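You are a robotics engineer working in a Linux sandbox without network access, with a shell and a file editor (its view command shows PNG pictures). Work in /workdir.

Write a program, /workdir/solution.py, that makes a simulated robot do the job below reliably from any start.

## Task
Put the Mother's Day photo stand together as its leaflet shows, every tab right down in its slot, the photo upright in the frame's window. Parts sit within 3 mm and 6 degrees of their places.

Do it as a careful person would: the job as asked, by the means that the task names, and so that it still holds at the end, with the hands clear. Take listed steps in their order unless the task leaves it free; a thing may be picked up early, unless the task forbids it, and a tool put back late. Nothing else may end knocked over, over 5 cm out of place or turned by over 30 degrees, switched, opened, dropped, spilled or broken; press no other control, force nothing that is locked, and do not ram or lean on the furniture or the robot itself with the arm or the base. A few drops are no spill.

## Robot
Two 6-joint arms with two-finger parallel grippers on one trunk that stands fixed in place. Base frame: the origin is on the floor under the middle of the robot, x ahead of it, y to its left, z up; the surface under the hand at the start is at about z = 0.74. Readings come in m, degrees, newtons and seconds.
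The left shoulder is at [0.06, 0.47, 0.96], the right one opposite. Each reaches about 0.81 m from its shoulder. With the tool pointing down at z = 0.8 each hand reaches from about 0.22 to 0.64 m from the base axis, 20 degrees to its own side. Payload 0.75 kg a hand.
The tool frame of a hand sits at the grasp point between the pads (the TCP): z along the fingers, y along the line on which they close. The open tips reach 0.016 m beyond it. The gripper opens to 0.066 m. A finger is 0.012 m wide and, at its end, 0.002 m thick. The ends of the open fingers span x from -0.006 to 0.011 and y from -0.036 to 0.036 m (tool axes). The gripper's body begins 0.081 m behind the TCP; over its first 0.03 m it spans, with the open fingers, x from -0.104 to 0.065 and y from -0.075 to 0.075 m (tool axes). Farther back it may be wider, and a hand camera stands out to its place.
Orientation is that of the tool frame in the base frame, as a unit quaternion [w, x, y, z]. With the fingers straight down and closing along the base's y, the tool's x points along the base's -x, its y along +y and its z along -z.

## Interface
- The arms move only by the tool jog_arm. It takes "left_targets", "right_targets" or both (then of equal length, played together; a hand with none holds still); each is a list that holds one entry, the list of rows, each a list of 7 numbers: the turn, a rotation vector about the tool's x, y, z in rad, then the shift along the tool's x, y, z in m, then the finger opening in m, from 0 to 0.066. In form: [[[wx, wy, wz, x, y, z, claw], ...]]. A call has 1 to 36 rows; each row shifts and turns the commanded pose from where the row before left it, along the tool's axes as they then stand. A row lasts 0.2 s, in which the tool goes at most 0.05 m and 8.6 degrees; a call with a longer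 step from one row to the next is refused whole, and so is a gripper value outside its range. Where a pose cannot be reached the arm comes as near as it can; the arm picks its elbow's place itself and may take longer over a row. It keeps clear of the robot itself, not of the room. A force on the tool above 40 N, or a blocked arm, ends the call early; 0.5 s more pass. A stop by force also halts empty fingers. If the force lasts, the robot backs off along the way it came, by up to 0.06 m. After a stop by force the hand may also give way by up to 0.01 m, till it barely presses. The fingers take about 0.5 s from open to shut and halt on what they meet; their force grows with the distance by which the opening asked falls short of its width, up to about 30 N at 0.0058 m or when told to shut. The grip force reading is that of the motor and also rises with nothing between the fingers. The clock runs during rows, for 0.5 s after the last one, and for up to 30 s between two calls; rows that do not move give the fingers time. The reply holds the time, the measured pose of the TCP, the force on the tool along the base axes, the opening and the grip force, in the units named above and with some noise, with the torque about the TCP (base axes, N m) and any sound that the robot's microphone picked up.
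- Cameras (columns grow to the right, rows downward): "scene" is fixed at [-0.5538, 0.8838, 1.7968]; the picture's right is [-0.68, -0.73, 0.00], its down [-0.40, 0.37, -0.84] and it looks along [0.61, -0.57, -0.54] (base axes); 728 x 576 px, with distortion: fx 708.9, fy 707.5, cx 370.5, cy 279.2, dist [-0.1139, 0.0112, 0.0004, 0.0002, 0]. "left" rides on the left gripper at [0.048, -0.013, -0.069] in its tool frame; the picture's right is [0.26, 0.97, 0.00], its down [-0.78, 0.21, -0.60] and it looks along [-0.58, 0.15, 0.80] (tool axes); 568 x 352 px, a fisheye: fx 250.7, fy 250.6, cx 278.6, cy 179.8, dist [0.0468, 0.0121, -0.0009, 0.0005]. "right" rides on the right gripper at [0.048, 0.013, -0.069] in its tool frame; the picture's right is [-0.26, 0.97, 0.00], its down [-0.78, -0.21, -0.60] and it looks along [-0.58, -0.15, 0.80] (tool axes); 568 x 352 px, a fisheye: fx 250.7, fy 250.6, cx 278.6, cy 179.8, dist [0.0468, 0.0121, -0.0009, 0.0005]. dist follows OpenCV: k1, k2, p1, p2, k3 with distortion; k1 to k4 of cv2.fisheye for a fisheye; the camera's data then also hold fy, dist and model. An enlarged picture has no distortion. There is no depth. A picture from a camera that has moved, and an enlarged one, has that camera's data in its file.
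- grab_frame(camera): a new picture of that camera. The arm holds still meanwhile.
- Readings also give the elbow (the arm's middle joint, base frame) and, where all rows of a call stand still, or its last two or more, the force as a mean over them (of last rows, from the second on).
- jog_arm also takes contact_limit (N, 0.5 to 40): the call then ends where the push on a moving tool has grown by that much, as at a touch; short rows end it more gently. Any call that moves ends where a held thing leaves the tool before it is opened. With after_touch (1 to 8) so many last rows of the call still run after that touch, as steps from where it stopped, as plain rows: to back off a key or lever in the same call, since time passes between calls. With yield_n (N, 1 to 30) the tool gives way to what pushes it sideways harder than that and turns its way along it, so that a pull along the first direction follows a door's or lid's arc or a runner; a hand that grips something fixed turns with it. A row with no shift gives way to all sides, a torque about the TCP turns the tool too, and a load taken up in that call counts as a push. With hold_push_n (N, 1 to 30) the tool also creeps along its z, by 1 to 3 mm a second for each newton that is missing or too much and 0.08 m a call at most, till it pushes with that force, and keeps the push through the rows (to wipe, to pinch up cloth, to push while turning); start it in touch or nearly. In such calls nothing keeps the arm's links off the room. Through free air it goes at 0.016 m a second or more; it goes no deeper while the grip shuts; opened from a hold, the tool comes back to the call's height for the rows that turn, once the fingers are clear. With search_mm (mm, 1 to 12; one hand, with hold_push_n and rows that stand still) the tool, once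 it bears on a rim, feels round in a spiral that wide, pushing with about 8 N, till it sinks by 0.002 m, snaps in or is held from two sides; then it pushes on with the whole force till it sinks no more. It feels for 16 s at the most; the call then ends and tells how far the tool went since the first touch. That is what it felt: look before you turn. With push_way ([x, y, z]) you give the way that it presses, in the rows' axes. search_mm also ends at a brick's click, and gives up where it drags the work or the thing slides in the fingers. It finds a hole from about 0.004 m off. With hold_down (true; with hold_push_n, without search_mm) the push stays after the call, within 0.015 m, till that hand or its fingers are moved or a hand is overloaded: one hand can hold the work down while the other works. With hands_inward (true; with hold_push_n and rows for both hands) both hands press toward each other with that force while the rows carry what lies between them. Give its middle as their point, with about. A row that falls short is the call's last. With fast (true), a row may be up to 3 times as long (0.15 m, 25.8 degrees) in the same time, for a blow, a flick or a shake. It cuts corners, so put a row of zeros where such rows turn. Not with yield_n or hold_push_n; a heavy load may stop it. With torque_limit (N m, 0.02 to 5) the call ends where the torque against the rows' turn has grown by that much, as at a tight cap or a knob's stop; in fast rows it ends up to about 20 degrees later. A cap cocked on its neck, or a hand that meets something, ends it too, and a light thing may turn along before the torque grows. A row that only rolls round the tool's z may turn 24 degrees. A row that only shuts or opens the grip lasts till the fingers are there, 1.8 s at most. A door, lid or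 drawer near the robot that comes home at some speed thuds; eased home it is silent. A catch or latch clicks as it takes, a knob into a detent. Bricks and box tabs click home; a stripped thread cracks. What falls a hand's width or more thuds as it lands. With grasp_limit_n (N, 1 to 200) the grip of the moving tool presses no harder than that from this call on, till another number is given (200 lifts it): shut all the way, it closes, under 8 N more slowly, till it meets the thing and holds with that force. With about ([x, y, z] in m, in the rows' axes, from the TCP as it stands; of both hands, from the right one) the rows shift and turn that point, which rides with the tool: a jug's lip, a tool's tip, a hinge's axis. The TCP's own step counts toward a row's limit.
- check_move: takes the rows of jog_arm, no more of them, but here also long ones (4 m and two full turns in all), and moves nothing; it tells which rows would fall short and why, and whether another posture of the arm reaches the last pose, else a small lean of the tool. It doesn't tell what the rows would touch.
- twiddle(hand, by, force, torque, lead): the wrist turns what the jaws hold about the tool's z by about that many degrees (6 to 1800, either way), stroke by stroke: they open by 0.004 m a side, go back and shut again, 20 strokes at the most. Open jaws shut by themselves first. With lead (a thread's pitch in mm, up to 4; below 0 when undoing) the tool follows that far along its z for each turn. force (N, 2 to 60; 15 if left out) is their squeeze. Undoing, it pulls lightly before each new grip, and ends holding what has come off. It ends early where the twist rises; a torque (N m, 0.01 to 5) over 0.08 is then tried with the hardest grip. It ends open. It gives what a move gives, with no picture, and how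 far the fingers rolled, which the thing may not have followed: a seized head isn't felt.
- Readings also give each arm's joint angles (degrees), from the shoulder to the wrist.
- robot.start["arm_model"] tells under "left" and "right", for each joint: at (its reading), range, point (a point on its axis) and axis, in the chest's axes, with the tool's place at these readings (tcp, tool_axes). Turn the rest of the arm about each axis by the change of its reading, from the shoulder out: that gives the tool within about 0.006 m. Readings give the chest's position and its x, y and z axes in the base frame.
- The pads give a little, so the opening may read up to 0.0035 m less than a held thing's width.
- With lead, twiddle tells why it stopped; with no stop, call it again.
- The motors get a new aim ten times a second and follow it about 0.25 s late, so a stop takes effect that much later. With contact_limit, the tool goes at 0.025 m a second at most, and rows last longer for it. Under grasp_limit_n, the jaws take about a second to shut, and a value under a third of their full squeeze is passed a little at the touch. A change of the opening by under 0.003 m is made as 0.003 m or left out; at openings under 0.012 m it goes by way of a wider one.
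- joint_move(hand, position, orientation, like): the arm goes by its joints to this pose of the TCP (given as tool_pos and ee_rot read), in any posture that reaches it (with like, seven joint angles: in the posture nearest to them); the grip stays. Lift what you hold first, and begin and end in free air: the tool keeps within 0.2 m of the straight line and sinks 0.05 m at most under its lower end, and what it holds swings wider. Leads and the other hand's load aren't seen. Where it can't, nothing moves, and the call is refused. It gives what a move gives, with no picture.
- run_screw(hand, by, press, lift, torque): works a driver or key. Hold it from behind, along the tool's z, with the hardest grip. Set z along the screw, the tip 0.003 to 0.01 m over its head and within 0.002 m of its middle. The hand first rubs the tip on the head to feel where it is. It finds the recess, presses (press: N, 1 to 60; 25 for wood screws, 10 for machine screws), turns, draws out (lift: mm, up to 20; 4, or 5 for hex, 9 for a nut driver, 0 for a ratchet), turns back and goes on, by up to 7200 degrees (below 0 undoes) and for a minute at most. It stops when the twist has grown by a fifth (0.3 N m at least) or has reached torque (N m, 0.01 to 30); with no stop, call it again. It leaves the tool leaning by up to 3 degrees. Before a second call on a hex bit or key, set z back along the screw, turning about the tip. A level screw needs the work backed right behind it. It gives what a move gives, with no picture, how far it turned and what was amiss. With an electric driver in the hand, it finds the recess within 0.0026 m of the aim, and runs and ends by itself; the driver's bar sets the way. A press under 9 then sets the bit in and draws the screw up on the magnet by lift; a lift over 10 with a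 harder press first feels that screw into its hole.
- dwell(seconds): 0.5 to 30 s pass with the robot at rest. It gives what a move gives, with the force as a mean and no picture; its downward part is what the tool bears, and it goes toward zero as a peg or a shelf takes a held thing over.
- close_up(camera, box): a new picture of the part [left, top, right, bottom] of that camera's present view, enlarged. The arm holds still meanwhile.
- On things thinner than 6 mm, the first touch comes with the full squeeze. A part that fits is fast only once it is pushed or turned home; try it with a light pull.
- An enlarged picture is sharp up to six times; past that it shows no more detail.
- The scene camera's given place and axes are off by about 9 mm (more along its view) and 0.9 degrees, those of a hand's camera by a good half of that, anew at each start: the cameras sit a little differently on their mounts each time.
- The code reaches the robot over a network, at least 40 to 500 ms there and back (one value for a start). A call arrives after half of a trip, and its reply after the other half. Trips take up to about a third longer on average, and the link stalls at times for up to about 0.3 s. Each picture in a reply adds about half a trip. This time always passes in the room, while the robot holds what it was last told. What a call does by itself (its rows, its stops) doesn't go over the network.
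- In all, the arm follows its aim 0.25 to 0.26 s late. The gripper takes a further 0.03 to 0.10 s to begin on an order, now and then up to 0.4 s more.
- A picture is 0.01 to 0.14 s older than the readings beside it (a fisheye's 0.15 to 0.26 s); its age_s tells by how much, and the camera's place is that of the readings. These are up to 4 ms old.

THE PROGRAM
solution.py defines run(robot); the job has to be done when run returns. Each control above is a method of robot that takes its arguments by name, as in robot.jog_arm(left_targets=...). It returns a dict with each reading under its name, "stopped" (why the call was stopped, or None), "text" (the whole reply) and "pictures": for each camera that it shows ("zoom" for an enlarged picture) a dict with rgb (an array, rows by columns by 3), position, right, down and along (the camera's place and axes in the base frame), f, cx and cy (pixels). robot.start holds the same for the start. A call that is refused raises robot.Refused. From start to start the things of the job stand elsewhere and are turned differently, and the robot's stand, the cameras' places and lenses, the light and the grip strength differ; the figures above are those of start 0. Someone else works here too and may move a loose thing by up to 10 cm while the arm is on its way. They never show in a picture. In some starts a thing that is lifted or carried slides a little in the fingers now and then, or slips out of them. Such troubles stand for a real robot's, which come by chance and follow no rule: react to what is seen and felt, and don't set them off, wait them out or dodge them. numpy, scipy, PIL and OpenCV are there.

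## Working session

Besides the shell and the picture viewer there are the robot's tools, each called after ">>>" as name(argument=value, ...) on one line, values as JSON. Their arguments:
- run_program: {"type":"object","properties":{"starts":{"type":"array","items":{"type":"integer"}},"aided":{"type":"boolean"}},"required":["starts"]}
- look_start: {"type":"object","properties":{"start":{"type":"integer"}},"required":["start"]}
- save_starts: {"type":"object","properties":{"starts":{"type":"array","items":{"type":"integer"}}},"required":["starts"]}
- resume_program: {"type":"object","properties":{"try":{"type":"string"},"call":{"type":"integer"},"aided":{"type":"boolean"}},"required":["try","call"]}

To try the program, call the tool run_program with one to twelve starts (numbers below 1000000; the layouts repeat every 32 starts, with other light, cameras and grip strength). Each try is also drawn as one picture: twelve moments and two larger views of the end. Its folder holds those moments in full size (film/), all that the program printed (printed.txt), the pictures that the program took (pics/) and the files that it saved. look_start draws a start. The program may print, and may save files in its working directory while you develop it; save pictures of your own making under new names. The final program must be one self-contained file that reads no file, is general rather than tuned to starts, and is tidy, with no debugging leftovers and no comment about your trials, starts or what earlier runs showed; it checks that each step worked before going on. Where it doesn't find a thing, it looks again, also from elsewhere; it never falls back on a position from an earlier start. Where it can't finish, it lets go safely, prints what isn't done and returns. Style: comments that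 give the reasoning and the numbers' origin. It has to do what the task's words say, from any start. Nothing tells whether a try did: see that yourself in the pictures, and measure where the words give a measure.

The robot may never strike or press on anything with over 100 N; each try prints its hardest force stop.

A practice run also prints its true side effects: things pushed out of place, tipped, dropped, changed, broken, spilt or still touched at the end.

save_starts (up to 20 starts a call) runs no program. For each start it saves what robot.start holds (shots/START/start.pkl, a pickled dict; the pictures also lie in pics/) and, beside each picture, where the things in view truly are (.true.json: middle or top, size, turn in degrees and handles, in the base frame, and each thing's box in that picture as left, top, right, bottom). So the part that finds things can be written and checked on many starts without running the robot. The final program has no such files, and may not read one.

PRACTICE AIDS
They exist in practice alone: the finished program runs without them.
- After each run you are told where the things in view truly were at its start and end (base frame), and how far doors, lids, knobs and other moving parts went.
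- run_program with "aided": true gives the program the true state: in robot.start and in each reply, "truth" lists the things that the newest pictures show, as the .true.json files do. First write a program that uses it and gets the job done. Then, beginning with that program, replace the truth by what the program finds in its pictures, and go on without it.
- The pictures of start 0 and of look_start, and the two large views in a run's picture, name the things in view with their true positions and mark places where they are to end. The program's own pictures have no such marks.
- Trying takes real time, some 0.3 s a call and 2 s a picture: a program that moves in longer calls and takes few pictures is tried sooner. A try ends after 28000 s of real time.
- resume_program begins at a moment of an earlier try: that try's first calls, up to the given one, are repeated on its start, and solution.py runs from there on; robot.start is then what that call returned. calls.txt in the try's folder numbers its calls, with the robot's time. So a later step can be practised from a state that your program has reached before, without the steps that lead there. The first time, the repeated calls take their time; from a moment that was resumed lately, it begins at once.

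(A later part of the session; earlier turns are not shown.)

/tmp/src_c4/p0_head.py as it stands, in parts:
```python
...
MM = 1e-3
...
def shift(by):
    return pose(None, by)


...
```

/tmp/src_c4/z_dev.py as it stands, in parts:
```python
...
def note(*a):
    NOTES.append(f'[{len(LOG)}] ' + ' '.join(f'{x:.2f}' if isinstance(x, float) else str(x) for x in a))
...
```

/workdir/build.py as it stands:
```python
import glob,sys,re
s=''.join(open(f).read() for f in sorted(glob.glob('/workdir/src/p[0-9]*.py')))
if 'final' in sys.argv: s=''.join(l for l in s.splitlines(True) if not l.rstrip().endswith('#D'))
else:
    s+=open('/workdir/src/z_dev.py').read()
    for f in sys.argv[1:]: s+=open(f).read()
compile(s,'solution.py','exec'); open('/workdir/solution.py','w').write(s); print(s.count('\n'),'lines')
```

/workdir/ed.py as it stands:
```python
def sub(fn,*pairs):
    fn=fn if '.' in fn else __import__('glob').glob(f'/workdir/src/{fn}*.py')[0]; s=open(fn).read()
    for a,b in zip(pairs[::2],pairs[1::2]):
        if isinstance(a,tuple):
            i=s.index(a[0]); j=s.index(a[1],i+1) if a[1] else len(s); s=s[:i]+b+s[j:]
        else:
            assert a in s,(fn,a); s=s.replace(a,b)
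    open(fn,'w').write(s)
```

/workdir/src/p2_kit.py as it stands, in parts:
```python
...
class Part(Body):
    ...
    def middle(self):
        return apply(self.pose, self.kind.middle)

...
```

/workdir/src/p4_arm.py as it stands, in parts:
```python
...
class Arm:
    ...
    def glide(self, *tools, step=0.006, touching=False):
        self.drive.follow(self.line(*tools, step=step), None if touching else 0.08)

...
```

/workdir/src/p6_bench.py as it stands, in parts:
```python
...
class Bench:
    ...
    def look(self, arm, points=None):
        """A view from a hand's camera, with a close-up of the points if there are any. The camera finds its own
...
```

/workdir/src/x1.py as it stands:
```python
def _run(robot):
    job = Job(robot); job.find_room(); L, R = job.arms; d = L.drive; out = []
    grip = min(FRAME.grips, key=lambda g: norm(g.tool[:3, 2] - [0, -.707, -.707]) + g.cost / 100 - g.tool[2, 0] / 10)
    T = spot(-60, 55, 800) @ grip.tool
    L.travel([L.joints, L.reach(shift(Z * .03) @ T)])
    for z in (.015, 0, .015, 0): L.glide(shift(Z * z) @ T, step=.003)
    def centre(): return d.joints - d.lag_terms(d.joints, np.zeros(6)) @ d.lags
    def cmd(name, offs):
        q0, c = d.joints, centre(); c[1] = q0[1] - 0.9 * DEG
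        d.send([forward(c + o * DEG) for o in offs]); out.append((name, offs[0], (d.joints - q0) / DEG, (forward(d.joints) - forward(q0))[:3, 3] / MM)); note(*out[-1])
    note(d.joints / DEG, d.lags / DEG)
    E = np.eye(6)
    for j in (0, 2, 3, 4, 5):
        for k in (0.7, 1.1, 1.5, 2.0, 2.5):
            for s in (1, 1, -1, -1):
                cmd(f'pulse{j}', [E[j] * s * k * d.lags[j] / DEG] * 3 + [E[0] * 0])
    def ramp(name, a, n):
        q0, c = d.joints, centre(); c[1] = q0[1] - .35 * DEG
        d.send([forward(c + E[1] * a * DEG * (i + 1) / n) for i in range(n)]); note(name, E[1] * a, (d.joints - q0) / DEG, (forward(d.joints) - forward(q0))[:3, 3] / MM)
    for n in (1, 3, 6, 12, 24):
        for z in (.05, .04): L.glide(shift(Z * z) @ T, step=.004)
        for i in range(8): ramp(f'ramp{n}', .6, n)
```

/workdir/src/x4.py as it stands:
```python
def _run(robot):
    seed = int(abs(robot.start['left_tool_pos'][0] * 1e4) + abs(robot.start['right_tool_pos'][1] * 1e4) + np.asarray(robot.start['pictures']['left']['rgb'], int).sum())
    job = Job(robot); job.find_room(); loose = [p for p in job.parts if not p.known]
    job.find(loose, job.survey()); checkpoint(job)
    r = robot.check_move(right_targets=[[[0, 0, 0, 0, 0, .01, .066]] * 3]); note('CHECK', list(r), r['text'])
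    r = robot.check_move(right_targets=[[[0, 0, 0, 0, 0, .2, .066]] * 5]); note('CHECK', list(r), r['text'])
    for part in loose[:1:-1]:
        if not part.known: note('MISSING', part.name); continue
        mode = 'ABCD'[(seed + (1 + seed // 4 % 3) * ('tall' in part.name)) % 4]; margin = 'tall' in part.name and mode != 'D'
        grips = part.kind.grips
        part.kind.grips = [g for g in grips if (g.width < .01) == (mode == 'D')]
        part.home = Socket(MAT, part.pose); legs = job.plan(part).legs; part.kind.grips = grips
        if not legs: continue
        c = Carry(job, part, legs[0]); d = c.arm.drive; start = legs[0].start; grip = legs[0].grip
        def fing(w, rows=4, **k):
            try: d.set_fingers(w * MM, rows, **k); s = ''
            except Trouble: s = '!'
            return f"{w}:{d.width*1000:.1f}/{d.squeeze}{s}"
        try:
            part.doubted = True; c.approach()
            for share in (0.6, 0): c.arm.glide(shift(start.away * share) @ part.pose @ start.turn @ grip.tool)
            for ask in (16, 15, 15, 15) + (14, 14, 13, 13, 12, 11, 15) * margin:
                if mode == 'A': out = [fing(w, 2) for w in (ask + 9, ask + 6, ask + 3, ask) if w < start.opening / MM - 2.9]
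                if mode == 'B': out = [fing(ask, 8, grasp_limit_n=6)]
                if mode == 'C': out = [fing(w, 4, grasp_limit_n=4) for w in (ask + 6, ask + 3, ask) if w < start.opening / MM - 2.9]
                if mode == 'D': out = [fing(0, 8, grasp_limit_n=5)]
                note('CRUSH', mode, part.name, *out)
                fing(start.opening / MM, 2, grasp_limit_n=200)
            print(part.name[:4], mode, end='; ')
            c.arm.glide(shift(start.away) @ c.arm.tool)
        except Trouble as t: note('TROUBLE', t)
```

>>> run_program(starts=[0,2,6,7,13,14,20,24,25,28], aided=true)

```text
start 0: the program ran to its end; ended at 365 s after 111 calls; force stops 0; side effects: stand rose0 broken; stand rose1 broken; stand rose2 broken; picture: runs/021_start0/film.png
truly, at the start (base frame, m): pocket frame middle [0.587, 0.259, 0.831], turned -90.0 degrees; mounted photo middle [0.504, 0.259, 0.81], turned -90.0 degrees; heart crest middle [0.417, 0.259, 0.779], turned -90.0 degrees; sloping strut middle [0.571, -0.341, 0.799], turned -90.0 degrees; navy dress form middle [0.587, -0.241, 0.84], turned -90.0 degrees; little sun hat middle [0.399, -0.004, 0.757], turned -91.0 degrees; letter m middle [0.497, -0.206, 0.772], turned -90.0 degrees; letter o middle [0.497, -0.336, 0.773], turned -90.0 degrees; letter m middle [0.497, -0.271, 0.772], turned -90.0 degrees; matchbox planter middle [0.342, -0.16, 0.763], turned 150.0 degrees; short paper rose middle [0.538, -0.162, 0.758], turned 113.0 degrees; short paper rose middle [0.363, -0.051, 0.758], turned 59.0 degrees; tall paper rose middle [0.376, -0.331, 0.755], turned -25.0 degrees; photo stand project board middle [0.462, -0.006, 0.753], turned -90.0 degrees; slotted base middle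 [0.502, -0.006, 0.759], turned -90.0 degrees
truly, at the end (base frame, m): pocket frame middle [0.587, 0.259, 0.831], turned -90.0 degrees; mounted photo middle [0.5, 0.259, 0.81], turned -90.0 degrees; heart crest middle [0.417, 0.259, 0.779], turned -90.0 degrees; sloping strut middle [0.571, -0.341, 0.799], turned -90.0 degrees; navy dress form middle [0.587, -0.241, 0.84], turned -90.0 degrees; little sun hat middle [0.399, -0.004, 0.757], turned -91.0 degrees; letter m middle [0.497, -0.206, 0.772], turned -90.0 degrees; letter o middle [0.497, -0.336, 0.773], turned -90.0 degrees; letter m middle [0.497, -0.271, 0.772], turned -90.0 degrees; matchbox planter middle [0.342, -0.16, 0.763], turned 150.0 degrees; short paper rose middle [0.539, -0.166, 0.758], turned 113.0 degrees; short paper rose middle [0.364, -0.05, 0.758], turned 59.0 degrees; tall paper rose middle [0.377, -0.329, 0.755], turned -24.0 degrees; photo stand project board middle [0.462, -0.006, 0.753], turned -90.0 degrees; slotted base middle [0.502, -0.006, 0.759], turned -90.0 degrees; cardboard base middle [0.618, 0.458, 0.745], turned 93.0 degrees
tall B; seco D; firs D; 111 calls 428 s, cpu 44

start 2: the program ran to its end; ended at 372 s after 105 calls; force stops 0; side effects: stand rose1 broken; stand rose2 broken; picture: runs/021_start2/film.png
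truly, at the start (base frame, m): pocket frame middle [0.587, 0.259, 0.831], turned -90.0 degrees; mounted photo middle [0.504, 0.259, 0.81], turned -90.0 degrees; heart crest middle [0.417, 0.259, 0.779], turned -90.0 degrees; sloping strut middle [0.571, -0.341, 0.799], turned -90.0 degrees; navy dress form middle [0.587, -0.241, 0.84], turned -90.0 degrees; little sun hat middle [0.398, -0.17, 0.757], turned 166.0 degrees; letter m middle [0.497, -0.206, 0.772], turned -90.0 degrees; letter o middle [0.497, -0.336, 0.773], turned -90.0 degrees; letter m middle [0.497, -0.271, 0.772], turned -90.0 degrees; matchbox planter middle [0.364, 0.192, 0.763], turned -125.0 degrees; short paper rose middle [0.277, -0.035, 0.749], turned 4.0 degrees; short paper rose middle [0.582, -0.374, 0.758], turned -82.0 degrees; tall paper rose middle [0.395, -0.071, 0.755], turned 171.0 degrees; slotted base middle [0.502, -0.006, 0.759], turned -90.0 degrees; photo stand project board middle [0.462, -0.006, 0.753], turned -90.0 degrees; photo stand leaflet middle [0.776, 0.064, 0.873], turned -87.0 degrees
truly, at the end (base frame, m): pocket frame middle [0.587, 0.259, 0.831], turned -90.0 degrees; mounted photo middle [0.504, 0.259, 0.81], turned -90.0 degrees; heart crest middle [0.417, 0.259, 0.779], turned -90.0 degrees; sloping strut middle [0.571, -0.341, 0.799], turned -90.0 degrees; navy dress form middle [0.587, -0.241, 0.84], turned -90.0 degrees; little sun hat middle [0.398, -0.17, 0.757], turned 166.0 degrees; letter m middle [0.497, -0.206, 0.772], turned -90.0 degrees; letter o middle [0.497, -0.336, 0.773], turned -90.0 degrees; letter m middle [0.497, -0.271, 0.772], turned -90.0 degrees; matchbox planter middle [0.364, 0.192, 0.763], turned -125.0 degrees; short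 paper rose middle [0.277, -0.035, 0.749], turned 4.0 degrees; short paper rose middle [0.588, -0.405, 0.746], turned -65.0 degrees; tall paper rose middle [0.393, -0.069, 0.757], turned 169.0 degrees; slotted base middle [0.502, -0.006, 0.759], turned -90.0 degrees; photo stand project board middle [0.462, -0.006, 0.753], turned -90.0 degrees; cardboard base middle [0.635, 0.486, 0.745], turned 73.0 degrees
tall B; seco A; 105 calls 440 s, cpu 44

start 6: the program ran to its end; ended at 399 s after 135 calls; force stops 0; side effects: stand rose0 broken; stand rose1 broken; stand rose2 broken; picture: runs/021_start6/film.png
truly, at the start (base frame, m): pocket frame middle [0.537, 0.259, 0.831], turned -90.0 degrees; mounted photo middle [0.454, 0.259, 0.81], turned -90.0 degrees; heart crest middle [0.367, 0.259, 0.779], turned -90.0 degrees; sloping strut middle [0.521, -0.341, 0.799], turned -90.0 degrees; navy dress form middle [0.537, -0.241, 0.84], turned -90.0 degrees; little sun hat middle [0.554, -0.055, 0.757], turned 179.0 degrees; letter m middle [0.447, -0.206, 0.772], turned -90.0 degrees; letter o middle [0.447, -0.336, 0.773], turned -90.0 degrees; letter m middle [0.447, -0.271, 0.772], turned -90.0 degrees; matchbox planter middle [0.311, -0.16, 0.763], turned 175.0 degrees; short paper rose middle [0.491, -0.204, 0.758], turned -46.0 degrees; short paper rose middle [0.295, 0.042, 0.758], turned -25.0 degrees; tall paper rose middle [0.403, -0.328, 0.755], turned 167.0 degrees; slotted base middle [0.452, -0.006, 0.759], turned -90.0 degrees; photo stand project board middle [0.412, -0.006, 0.753], turned -90.0 degrees; photo stand leaflet middle [0.724, 0.027, 0.873], turned -97.0 degrees
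truly, at the end (base frame, m): pocket frame middle [0.537, 0.259, 0.831], turned -90.0 degrees; mounted photo middle [0.454, 0.259, 0.81], turned -90.0 degrees; heart crest middle [0.367, 0.259, 0.779], turned -90.0 degrees; sloping strut middle [0.521, -0.341, 0.799], turned -90.0 degrees; navy dress form middle [0.537, -0.241, 0.84], turned -90.0 degrees; little sun hat middle [0.554, -0.055, 0.757], turned 180.0 degrees; letter m middle [0.447, -0.206, 0.772], turned -90.0 degrees; letter o middle [0.447, -0.336, 0.773], turned -90.0 degrees; letter m middle [0.447, -0.271, 0.772], turned -90.0 degrees; matchbox planter middle [0.311, -0.16, 0.763], turned 175.0 degrees; short paper rose middle [0.49, -0.207, 0.756], turned 112.0 degrees; short paper rose middle [0.294, 0.043, 0.758], turned -24.0 degrees; tall paper rose middle [0.401, -0.326, 0.757], turned 167.0 degrees; photo stand project board middle [0.412, -0.006, 0.753], turned -90.0 degrees; slotted base middle [0.452, -0.006, 0.759], turned -90.0 degrees; photo stand leaflet middle [0.724, 0.027, 0.873], turned -97.0 degrees
tall C; seco D; firs D; 135 calls 460 s, cpu 41

start 7: the program ran to its end; ended at 374 s after 112 calls; force stops 0; side effects: stand rose0 broken; stand rose1 broken; stand rose2 broken; picture: runs/021_start7/film.png
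truly, at the start (base frame, m): pocket frame middle [0.537, 0.209, 0.831], turned -90.0 degrees; mounted photo middle [0.454, 0.209, 0.81], turned -90.0 degrees; heart crest middle [0.367, 0.209, 0.779], turned -90.0 degrees; sloping strut middle [0.521, -0.391, 0.799], turned -90.0 degrees; navy dress form middle [0.537, -0.291, 0.84], turned -90.0 degrees; little sun hat middle [0.335, -0.196, 0.757], turned -158.0 degrees; letter m middle [0.447, -0.256, 0.772], turned -90.0 degrees; letter o middle [0.447, -0.386, 0.773], turned -90.0 degrees; letter m middle [0.447, -0.321, 0.772], turned -90.0 degrees; matchbox planter middle [0.289, -0.118, 0.763], turned 47.0 degrees; short paper rose middle [0.337, -0.43, 0.758], turned -89.0 degrees; short paper rose middle [0.312, -0.287, 0.758], turned 121.0 degrees; tall paper rose middle [0.319, -0.34, 0.755], turned -31.0 degrees; photo stand project board middle [0.412, -0.056, 0.753], turned -90.0 degrees; slotted base middle [0.452, -0.056, 0.759], turned -90.0 degrees
truly, at the end (base frame, m): pocket frame middle [0.537, 0.209, 0.831], turned -90.0 degrees; mounted photo middle [0.454, 0.209, 0.81], turned -90.0 degrees; heart crest middle [0.367, 0.209, 0.779], turned -90.0 degrees; sloping strut middle [0.521, -0.391, 0.799], turned -90.0 degrees; navy dress form middle [0.537, -0.291, 0.84], turned -90.0 degrees; little sun hat middle [0.335, -0.196, 0.757], turned -158.0 degrees; letter m middle [0.447, -0.256, 0.772], turned -90.0 degrees; letter o middle [0.447, -0.386, 0.773], turned -90.0 degrees; letter m middle [0.447, -0.321, 0.772], turned -90.0 degrees; matchbox planter middle [0.289, -0.118, 0.763], turned 47.0 degrees; short paper rose middle [0.337, -0.432, 0.758], turned -89.0 degrees; short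 paper rose middle [0.312, -0.287, 0.758], turned 120.0 degrees; tall paper rose middle [0.32, -0.339, 0.755], turned -30.0 degrees; photo stand project board middle [0.412, -0.056, 0.753], turned -90.0 degrees; slotted base middle [0.452, -0.056, 0.759], turned -90.0 degrees; cardboard base middle [0.606, 0.465, 0.745], turned 90.0 degrees
tall B; seco D; firs D; 112 calls 453 s, cpu 44

start 13: the program ran to its end; ended at 378 s after 133 calls; force stops 0; side effects: stand rose0 broken; stand rose1 broken; stand rose2 broken; picture: runs/021_start13/film.png
truly, at the start (base frame, m): pocket frame middle [0.587, 0.259, 0.831], turned -90.0 degrees; mounted photo middle [0.504, 0.259, 0.81], turned -90.0 degrees; heart crest middle [0.417, 0.259, 0.779], turned -90.0 degrees; sloping strut middle [0.571, -0.341, 0.799], turned -90.0 degrees; navy dress form middle [0.587, -0.241, 0.84], turned -90.0 degrees; little sun hat middle [0.284, -0.156, 0.755], turned 104.0 degrees; letter m middle [0.497, -0.206, 0.772], turned -90.0 degrees; letter o middle [0.497, -0.336, 0.773], turned -90.0 degrees; letter m middle [0.497, -0.271, 0.772], turned -90.0 degrees; matchbox planter middle [0.366, 0.199, 0.763], turned 179.0 degrees; short paper rose middle [0.45, -0.374, 0.758], turned -89.0 degrees; short paper rose middle [0.471, -0.168, 0.758], turned -179.0 degrees; tall paper rose middle [0.386, -0.348, 0.755], turned 29.0 degrees; photo stand project board middle [0.462, -0.006, 0.753], turned -90.0 degrees; slotted base middle [0.502, -0.006, 0.759], turned -90.0 degrees; photo stand leaflet middle [0.767, 0.015, 0.873], turned -91.0 degrees
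truly, at the end (base frame, m): pocket frame middle [0.587, 0.259, 0.831], turned -90.0 degrees; mounted photo middle [0.504, 0.259, 0.81], turned -90.0 degrees; heart crest middle [0.417, 0.259, 0.779], turned -90.0 degrees; sloping strut middle [0.571, -0.341, 0.799], turned -90.0 degrees; navy dress form middle [0.587, -0.241, 0.84], turned -90.0 degrees; little sun hat middle [0.284, -0.156, 0.755], turned 104.0 degrees; letter m middle [0.497, -0.206, 0.772], turned -90.0 degrees; letter o middle [0.497, -0.336, 0.773], turned -90.0 degrees; letter m middle [0.497, -0.271, 0.772], turned -90.0 degrees; matchbox planter middle [0.366, 0.199, 0.763], turned 179.0 degrees; short paper rose middle [0.451, -0.373, 0.758], turned -89.0 degrees; short paper rose middle [0.471, -0.167, 0.758], turned -179.0 degrees; photo stand project board middle [0.462, -0.006, 0.753], turned -90.0 degrees; slotted base middle [0.502, -0.006, 0.759], turned -90.0 degrees; photo stand leaflet middle [0.767, 0.015, 0.873], turned -91.0 degrees; cardboard base middle [0.583, 0.468, 0.745], turned 100.0 degrees
tall C; seco D; firs D; 133 calls 464 s, cpu 42

start 14: the program ran to its end; ended at 406 s after 139 calls; force stops 0; side effects: stand rose1 broken; stand rose2 broken; picture: runs/021_start14/film.png
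truly, at the start (base frame, m): pocket frame middle [0.537, 0.159, 0.831], turned -90.0 degrees; mounted photo middle [0.454, 0.159, 0.81], turned -90.0 degrees; heart crest middle [0.367, 0.159, 0.779], turned -90.0 degrees; sloping strut middle [0.521, -0.441, 0.799], turned -90.0 degrees; navy dress form middle [0.537, -0.341, 0.84], turned -90.0 degrees; little sun hat middle [0.353, 0.069, 0.757], turned 122.0 degrees; letter m middle [0.447, -0.306, 0.772], turned -90.0 degrees; letter o middle [0.447, -0.436, 0.773], turned -90.0 degrees; letter m middle [0.447, -0.371, 0.772], turned -90.0 degrees; matchbox planter middle [0.314, -0.059, 0.763], turned 31.0 degrees; short paper rose middle [0.571, -0.371, 0.758], turned 162.0 degrees; short paper rose middle [0.521, -0.478, 0.758], turned 96.0 degrees; tall paper rose middle [0.354, -0.222, 0.755], turned 124.0 degrees; slotted base middle [0.452, -0.106, 0.759], turned -90.0 degrees; photo stand project board middle [0.412, -0.106, 0.753], turned -90.0 degrees; photo stand leaflet middle [0.738, -0.09, 0.873], turned -91.0 degrees
truly, at the end (base frame, m): pocket frame middle [0.537, 0.159, 0.831], turned -90.0 degrees; mounted photo middle [0.45, 0.159, 0.81], turned -90.0 degrees; heart crest middle [0.367, 0.159, 0.779], turned -90.0 degrees; sloping strut middle [0.521, -0.441, 0.799], turned -90.0 degrees; navy dress form middle [0.537, -0.341, 0.84], turned -90.0 degrees; little sun hat middle [0.353, 0.069, 0.757], turned 122.0 degrees; letter m middle [0.447, -0.306, 0.772], turned -90.0 degrees; letter o middle [0.447, -0.436, 0.773], turned -90.0 degrees; letter m middle [0.447, -0.371, 0.772], turned -90.0 degrees; matchbox planter middle [0.314, -0.059, 0.763], turned 31.0 degrees; short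 paper rose middle [0.627, -0.333, 0.748], turned -72.0 degrees; short paper rose middle [0.521, -0.477, 0.758], turned 97.0 degrees; tall paper rose middle [0.355, -0.224, 0.757], turned 124.0 degrees; cardboard base middle [0.465, 0.353, 0.745], turned 87.0 degrees; slotted base middle [0.452, -0.106, 0.759], turned -90.0 degrees; photo stand project board middle [0.412, -0.106, 0.753], turned -90.0 degrees
tall A; seco D; firs D; 139 calls 457 s, cpu 46

start 20: the program ran to its end; ended at 354 s after 103 calls; force stops 0; side effects: stand rose0 broken; stand rose2 broken; picture: runs/021_start20/film.png
truly, at the start (base frame, m): pocket frame middle [0.587, 0.159, 0.831], turned -90.0 degrees; mounted photo middle [0.504, 0.159, 0.81], turned -90.0 degrees; heart crest middle [0.417, 0.159, 0.779], turned -90.0 degrees; sloping strut middle [0.571, -0.441, 0.799], turned -90.0 degrees; navy dress form middle [0.587, -0.341, 0.84], turned -90.0 degrees; little sun hat middle [0.346, 0.053, 0.757], turned 50.0 degrees; letter m middle [0.497, -0.306, 0.772], turned -90.0 degrees; letter o middle [0.497, -0.436, 0.773], turned -90.0 degrees; letter m middle [0.497, -0.371, 0.772], turned -90.0 degrees; matchbox planter middle [0.311, -0.176, 0.763], turned 119.0 degrees; short paper rose middle [0.6, -0.254, 0.758], turned -109.0 degrees; short paper rose middle [0.543, -0.363, 0.758], turned 168.0 degrees; tall paper rose middle [0.322, -0.442, 0.755], turned -116.0 degrees; photo stand project board middle [0.462, -0.106, 0.753], turned -90.0 degrees; slotted base middle [0.502, -0.106, 0.759], turned -90.0 degrees; photo stand leaflet middle [0.777, -0.09, 0.873], turned -97.0 degrees
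truly, at the end (base frame, m): pocket frame middle [0.587, 0.159, 0.831], turned -90.0 degrees; mounted photo middle [0.501, 0.159, 0.81], turned -90.0 degrees; heart crest middle [0.417, 0.159, 0.779], turned -90.0 degrees; sloping strut middle [0.571, -0.441, 0.799], turned -90.0 degrees; navy dress form middle [0.587, -0.341, 0.84], turned -90.0 degrees; little sun hat middle [0.346, 0.053, 0.757], turned 50.0 degrees; letter m middle [0.497, -0.306, 0.772], turned -90.0 degrees; letter o middle [0.497, -0.436, 0.773], turned -90.0 degrees; letter m middle [0.497, -0.371, 0.772], turned -90.0 degrees; matchbox planter middle [0.311, -0.176, 0.763], turned 119.0 degrees; short paper rose middle [0.601, -0.256, 0.758], turned -109.0 degrees; short paper rose middle [0.543, -0.363, 0.758], turned 168.0 degrees; tall paper rose middle [0.322, -0.443, 0.755], turned -114.0 degrees; slotted base middle [0.502, -0.106, 0.759], turned -90.0 degrees; photo stand project board middle [0.462, -0.106, 0.753], turned -90.0 degrees; photo stand leaflet middle [0.777, -0.09, 0.873], turned -97.0 degrees
tall B; seco C; 103 calls 416 s, cpu 46

start 24: the program ran to its end; ended at 334 s after 111 calls; force stops 0; side effects: stand rose0 broken; stand rose1 broken; stand rose2 broken; picture: runs/021_start24/film.png
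truly, at the start (base frame, m): pocket frame middle [0.587, 0.259, 0.831], turned -90.0 degrees; mounted photo middle [0.504, 0.259, 0.81], turned -90.0 degrees; heart crest middle [0.417, 0.259, 0.779], turned -90.0 degrees; sloping strut middle [0.571, -0.341, 0.799], turned -90.0 degrees; navy dress form middle [0.587, -0.241, 0.84], turned -90.0 degrees; little sun hat middle [0.361, 0.307, 0.757], turned -167.0 degrees; letter m middle [0.497, -0.206, 0.772], turned -90.0 degrees; letter o middle [0.497, -0.336, 0.773], turned -90.0 degrees; letter m middle [0.497, -0.271, 0.772], turned -90.0 degrees; matchbox planter middle [0.374, -0.023, 0.763], turned 51.0 degrees; short paper rose middle [0.299, -0.258, 0.758], turned 172.0 degrees; short paper rose middle [0.358, -0.232, 0.758], turned 146.0 degrees; tall paper rose middle [0.371, -0.324, 0.755], turned 18.0 degrees; photo stand project board middle [0.462, -0.006, 0.753], turned -90.0 degrees; slotted base middle [0.502, -0.006, 0.759], turned -90.0 degrees
truly, at the end (base frame, m): pocket frame middle [0.587, 0.259, 0.831], turned -90.0 degrees; mounted photo middle [0.504, 0.259, 0.81], turned -90.0 degrees; heart crest middle [0.417, 0.259, 0.779], turned -90.0 degrees; sloping strut middle [0.571, -0.341, 0.799], turned -90.0 degrees; navy dress form middle [0.587, -0.241, 0.84], turned -90.0 degrees; little sun hat middle [0.361, 0.307, 0.757], turned -167.0 degrees; letter m middle [0.497, -0.206, 0.772], turned -90.0 degrees; letter o middle [0.497, -0.336, 0.773], turned -90.0 degrees; letter m middle [0.497, -0.271, 0.772], turned -90.0 degrees; matchbox planter middle [0.374, -0.023, 0.763], turned 51.0 degrees; short paper rose middle [0.299, -0.258, 0.758], turned 171.0 degrees; short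 paper rose middle [0.358, -0.231, 0.758], turned 146.0 degrees; tall paper rose middle [0.357, -0.328, 0.754], turned 34.0 degrees; photo stand project board middle [0.462, -0.006, 0.753], turned -90.0 degrees; slotted base middle [0.502, -0.006, 0.759], turned -90.0 degrees; cardboard base middle [0.631, 0.466, 0.745], turned 100.0 degrees
tall B; seco D; firs D; 111 calls 381 s, cpu 39

start 25: the program ran to its end; ended at 407 s after 132 calls; force stops 0; side effects: stand rose0 broken; stand rose1 broken; stand rose2 broken; picture: runs/021_start25/film.png
truly, at the start (base frame, m): pocket frame middle [0.587, 0.259, 0.831], turned -90.0 degrees; mounted photo middle [0.504, 0.259, 0.81], turned -90.0 degrees; heart crest middle [0.417, 0.259, 0.779], turned -90.0 degrees; sloping strut middle [0.571, -0.341, 0.799], turned -90.0 degrees; navy dress form middle [0.587, -0.241, 0.84], turned -90.0 degrees; little sun hat middle [0.34, 0.142, 0.757], turned -117.0 degrees; letter m middle [0.497, -0.206, 0.772], turned -90.0 degrees; letter o middle [0.497, -0.336, 0.773], turned -90.0 degrees; letter m middle [0.497, -0.271, 0.772], turned -90.0 degrees; matchbox planter middle [0.405, 0.069, 0.763], turned -139.0 degrees; short paper rose middle [0.316, -0.142, 0.758], turned -28.0 degrees; short paper rose middle [0.314, -0.292, 0.758], turned 95.0 degrees; tall paper rose middle [0.451, -0.208, 0.755], turned 1.0 degrees; photo stand project board middle [0.462, -0.006, 0.753], turned -90.0 degrees; slotted base middle [0.502, -0.006, 0.759], turned -90.0 degrees; photo stand leaflet middle [0.783, -0.093, 0.873], turned -100.0 degrees
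truly, at the end (base frame, m): pocket frame middle [0.587, 0.259, 0.831], turned -90.0 degrees; mounted photo middle [0.504, 0.259, 0.81], turned -90.0 degrees; heart crest middle [0.417, 0.259, 0.779], turned -90.0 degrees; sloping strut middle [0.571, -0.341, 0.799], turned -90.0 degrees; navy dress form middle [0.587, -0.241, 0.84], turned -90.0 degrees; little sun hat middle [0.34, 0.142, 0.757], turned -117.0 degrees; letter m middle [0.497, -0.206, 0.772], turned -90.0 degrees; letter o middle [0.497, -0.336, 0.773], turned -90.0 degrees; letter m middle [0.497, -0.271, 0.772], turned -90.0 degrees; matchbox planter middle [0.405, 0.069, 0.763], turned -139.0 degrees; short paper rose middle [0.315, -0.142, 0.758], turned -29.0 degrees; short paper rose middle [0.314, -0.291, 0.758], turned 94.0 degrees; tall paper rose middle [0.452, -0.209, 0.755], turned 0.0 degrees; photo stand project board middle [0.462, -0.006, 0.753], turned -90.0 degrees; slotted base middle [0.502, -0.006, 0.759], turned -90.0 degrees; cardboard base middle [0.585, 0.493, 0.745], turned 98.0 degrees
tall C; seco D; firs D; 132 calls 475 s, cpu 45

start 28: the program ran to its end; ended at 341 s after 128 calls; force stops 0; side effects: stand rose0 broken; stand rose2 broken; picture: runs/021_start28/film.png
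truly, at the start (base frame, m): pocket frame middle [0.587, 0.259, 0.831], turned -90.0 degrees; mounted photo middle [0.504, 0.259, 0.81], turned -90.0 degrees; heart crest middle [0.417, 0.259, 0.779], turned -90.0 degrees; sloping strut middle [0.571, -0.341, 0.799], turned -90.0 degrees; navy dress form middle [0.587, -0.241, 0.84], turned -90.0 degrees; little sun hat middle [0.466, 0.173, 0.757], turned 129.0 degrees; letter m middle [0.497, -0.206, 0.772], turned -90.0 degrees; letter o middle [0.497, -0.336, 0.773], turned -90.0 degrees; letter m middle [0.497, -0.271, 0.772], turned -90.0 degrees; matchbox planter middle [0.374, -0.036, 0.763], turned -78.0 degrees; short paper rose middle [0.322, -0.182, 0.758], turned 101.0 degrees; short paper rose middle [0.601, -0.383, 0.751], turned 37.0 degrees; tall paper rose middle [0.38, -0.374, 0.751], turned -4.0 degrees; photo stand project board middle [0.462, -0.006, 0.753], turned -90.0 degrees; slotted base middle [0.502, -0.006, 0.759], turned -90.0 degrees
truly, at the end (base frame, m): pocket frame middle [0.587, 0.259, 0.831], turned -90.0 degrees; mounted photo middle [0.504, 0.259, 0.81], turned -90.0 degrees; sloping strut middle [0.571, -0.341, 0.799], turned -90.0 degrees; navy dress form middle [0.587, -0.241, 0.84], turned -90.0 degrees; little sun hat middle [0.466, 0.173, 0.757], turned 129.0 degrees; letter m middle [0.497, -0.206, 0.772], turned -90.0 degrees; letter o middle [0.497, -0.336, 0.773], turned -90.0 degrees; letter m middle [0.497, -0.271, 0.772], turned -90.0 degrees; matchbox planter middle [0.374, -0.036, 0.763], turned -78.0 degrees; short paper rose middle [0.323, -0.183, 0.758], turned 101.0 degrees; short paper rose middle [0.601, -0.383, 0.751], turned 37.0 degrees;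 tall paper rose middle [0.381, -0.37, 0.752], turned -2.0 degrees; photo stand project board middle [0.462, -0.006, 0.753], turned -90.0 degrees; slotted base middle [0.502, -0.006, 0.759], turned -90.0 degrees; photo stand leaflet middle [0.769, -0.065, 0.873], turned -91.0 degrees
tall A; firs D; 128 calls 403 s, cpu 44
```

```bash
cd /workdir && cat > cr.py <<'E'
import glob,sys,re,itertools
for d in sorted(glob.glob(f'runs/{sys.argv[1]}_*')):
    L=[l.split() for l in open(d+'/notes.txt') if 'CRUSH' in l]
    for k,g in itertools.groupby(L,lambda l:(l[2],l[3])): print(d[14:],*k,*[l[-1] for l in g])
E
python3 cr.py 021; grep -h -A3 CHECK runs/021_start0/notes.txt | cut -c1-400 | head; grep -h CRUSH runs/021_start20/notes.txt runs/021_start2/notes.txt | grep -v tall
```

```text
0 B tall 16:15.7/2.5! 15:15.4/2.8! 15:15.4/3.0 15:15.4/3.0 14:14.7/3.6 14:12.8/3.3! 13:14.7/0.1 13:13.8/0.1 12:11.2/0.5 11:11.5/0.1 15:14.4/0.0
0 D second 0:1.9/6.8 0:1.9/6.6 0:1.6/7.3 0:1.9/7.0
0 D first 0:1.9/6.9 0:1.9/6.8 0:1.9/7.0 0:1.9/6.6
13 C tall 16:16.5/0.1! 15:15.1/0.0! 15:15.1/0.1 15:13.6/1.3 14:13.9/0.0 14:12.8/0.0 13:13.0/0.5 13:11.3/0.5 12:10.4/0.7 11:12.5/0.0 15:14.5/0.1
13 D second 0:2.9/3.3 0:2.0/7.2 0:2.0/7.2 0:2.0/6.6
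13 D first 0:2.0/7.3 0:2.0/7.2 0:1.7/6.6 0:1.7/6.3
14 A tall 16:15.2/3.9! 15:15.2/3.9 15:15.2/3.5 15:15.2/0.1! 14:14.4/0.0 14:14.4/0.1 13:13.2/0.1 13:13.2/0.0 12:12.4/0.4 11:11.4/0.0 15:15.4/0.1
14 D second 0:1.8/6.7 0:0.0/17.2 0:0.0/25.8 0:0.0/25.4
14 D first 0:1.8/7.1 0:1.8/6.6 0:1.8/7.4 0:1.8/7.4
2 B tall 16:16.4/1.8 15:14.8/0.2! 15:14.2/0.0 15:15.2/0.2 14:14.4/0.5 14:14.4/0.1 13:14.4/0.1 13:14.4/0.1 12:12.0/1.2! 11:11.0/1.8! 15:15.0/0.1
2 A second 16:16.0/2.1! 15:15.0/3.1! 15:14.8/3.0! 15:15.4/0.0!
20 B tall 16:16.4/2.6! 15:15.7/2.8 15:14.2/3.1! 15:16.3/0.1 14:15.3/0.1 14:15.3/0.0 13:13.4/0.5 13:13.4/0.1 12:11.1/1.8! 11:11.8/3.3! 15:15.6/0.0
20 C second 16:16.3/0.1! 15:13.8/1.7 15:13.4/2.1 15:13.4/1.6
24 B tall 16:16.4/0.0! 15:14.5/0.0 15:14.5/0.0 15:16.6/0.0 14:13.7/0.0 14:15.5/0.1 13:12.8/0.1 13:12.4/2.0! 12:12.0/0.0 11:10.7/2.1! 15:15.8/0.1
24 D second 0:1.9/6.6 0:1.9/7.0 0:1.9/6.9 0:1.9/6.6
24 D first 0:1.9/6.9 0:1.9/6.7 0:1.9/6.9 0:1.9/6.7
25 C tall 16:15.9/0.0! 15:15.3/0.0 15:14.5/0.2 15:14.9/0.0 14:13.3/1.6 14:12.6/1.1 13:13.0/0.6! 13:6.3/27.0! 12:13.2/0.1 11:10.2/0.0 15:13.2/0.0
25 D second 0:2.3/4.8 0:2.4/3.3 0:2.5/2.8 0:1.8/6.1
25 D first 0:1.8/6.6 0:1.8/7.0 0:1.8/6.9 0:1.8/6.7
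28 A tall 16:15.6/1.8! 15:15.6/0.1! 15:15.0/1.4 15:14.7/0.3 14:13.8/0.5 14:14.1/0.5 13:12.6/2.3! 13:13.2/1.7 12:12.0/0.4! 11:6.9/24.0! 15:14.7/0.1
28 D first 0:2.1/6.7 0:2.1/5.0 0:2.1/6.4 0:2.1/5.4
6 C tall 16:15.9/0.7! 15:13.5/1.1 15:14.7/0.0 15:16.5/0.0 14:13.2/1.4! 14:14.4/0.1! 13:12.9/0.1 13:14.1/0.1 12:12.3/0.0 11:9.9/5.9 15:13.8/0.1
6 D second 0:1.8/6.9 0:1.8/6.5 0:1.8/6.7 0:1.8/6.4
6 D first 0:1.8/6.7 0:1.8/7.0 0:1.8/6.6 0:1.8/6.8
7 B tall 16:16.5/2.3 15:15.4/2.8 15:15.4/2.8 15:15.7/2.3 14:13.6/0.1! 14:13.3/0.3 13:13.3/0.0 13:13.3/0.0 12:13.3/0.1 11:11.3/1.7 15:13.9/0.2
7 D second 0:2.0/5.5 0:2.0/5.2 0:2.0/5.8 0:2.0/5.6
7 D first 0:2.0/5.2 0:2.0/5.5 0:2.0/5.9 0:2.0/5.2
[52] CHECK ['stopped', 'text', 'every row is in reach', 'truth', 'pictures'] every row is in reach
[53] CHECK ['stopped', 'text', 'right hand would fall short', 'truth', 'pictures'] right hand would fall short: row 1, 2, 3, 4, 5 (row 1: joint 2 at its end (1 is at the shoulder); short by 0.057 m and 0.0 degrees; no clear posture reaches the last pose from here)
[53] PLAN tall rose 0.92 [('right', 0.019, array([-0.99,  0.  , -0.13]))]
[57]    fit119 cam 0.99 134 [ 0.    0.03 -0.02  0.27 -0.22 -0.21]
[57]    fit120 tall rose 0.62 71 [-0.   -0.   -0.02  0.56  0.96 -0.  ]
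[92] CRUSH C second short rose 19:18.8/1.3! 16:16.3/0.1!
[95] CRUSH C second short rose 18:17.3/0.2 15:13.8/1.7
[98] CRUSH C second short rose 18:18.7/0.1 15:13.4/2.1
[101] CRUSH C second short rose 18:19.4/0.1 15:13.4/1.6
[91] CRUSH A second short rose 22:22.0/0.0 19:18.0/1.4 16:16.0/2.1!
[95] CRUSH A second short rose 21:20.8/0.0 18:16.6/2.1! 15:15.0/3.1!
[99] CRUSH A second short rose 21:21.0/0.2 18:17.6/1.1! 15:14.8/3.0!
[103] CRUSH A second short rose 21:20.8/0.1 18:17.4/1.1! 15:15.4/0.0!
```

```bash
cd /workdir && grep -h CRUSH runs/021_start{14,28,13,25,6}/notes.txt | grep tall | awk 'NR%11==1||NR%11==2||(NR<22&&(NR%11==3||NR%11==4))' | cut -d' ' -f3,6-; python3 - <<'E'
from ed import sub
sub('src/x4.py', ("    r = robot.check_move","    for part in loose[:1"), "    MODES = ['P18.5', 'E1', 'L17.5', 'P17.5', 'E3', 'L18.5']\n",
"for part in loose[:1:-1]:", "for n, part in enumerate(loose[:1:-1]):",
("        mode = ","        grips = part"), "        mode = MODES[(seed + n) % len(MODES)]\n",
("            for ask in (16","            c.arm.glide(shift(start.away) @ c.arm"), '''            for i in range(8):
                v = float(mode[1:])
                if mode[0] == 'P': out = [fing(v, 4)]
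                if mode[0] == 'L': out = [fing(v, 4, grasp_limit_n=2)]
                if mode[0] == 'E': out = [fing(0, 8, grasp_limit_n=v)]
                note('CRUSH', mode, part.name, *out)
                if i == 7:
                    t0 = c.arm.tool
                    try:
                        c.arm.glide(shift(Z * .015) @ t0, step=.004); job.look(c.arm); note('CRUSH', mode, part.name, f'up:{d.width*1000:.1f}/{d.squeeze}'); c.arm.glide(t0, step=.004)
                    except Trouble: note('CRUSH', mode, part.name, 'LOST')
                fing(start.opening / MM, 2, grasp_limit_n=200)
            print(part.name[:4], mode, (part.middle[:2] / MM).round(), end='; ')
''', 'return f"{w}:{d', 'return f"{d')
E
python3 build.py src/x4.py
```

```text
A 22:21.8/0.2 19:19.0/0.8 16:15.2/3.9!
A 21:21.2/0.0 18:17.2/1.4! 15:15.2/3.9
A 21:21.2/0.1 18:17.2/2.0! 15:15.2/3.5
A 21:21.2/0.0 18:18.0/0.0! 15:15.2/0.1!
A 25:24.9/0.1 22:21.9/0.1 19:18.6/0.1 16:15.6/1.8!
A 24:23.7/0.2 21:20.7/0.0 18:18.0/1.4 15:15.6/0.1!
A 24:24.6/0.0 21:20.4/0.0 18:17.4/0.0 15:15.0/1.4
A 24:24.0/0.0 21:21.0/0.2 18:18.0/0.0 15:14.7/0.3
C 22:21.2/0.1 19:18.8/0.0 16:16.5/0.1!
C 21:21.5/0.0 18:17.4/0.0 15:15.1/0.0!
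C 22:21.0/0.0 19:18.4/0.8! 16:15.9/0.0!
C 21:21.0/0.1 18:17.0/0.0 15:15.3/0.0
C 22:21.3/0.2 19:18.6/0.9! 16:15.9/0.7!
C 21:21.0/0.1 18:17.1/0.1 15:13.5/1.1
1970 lines
```

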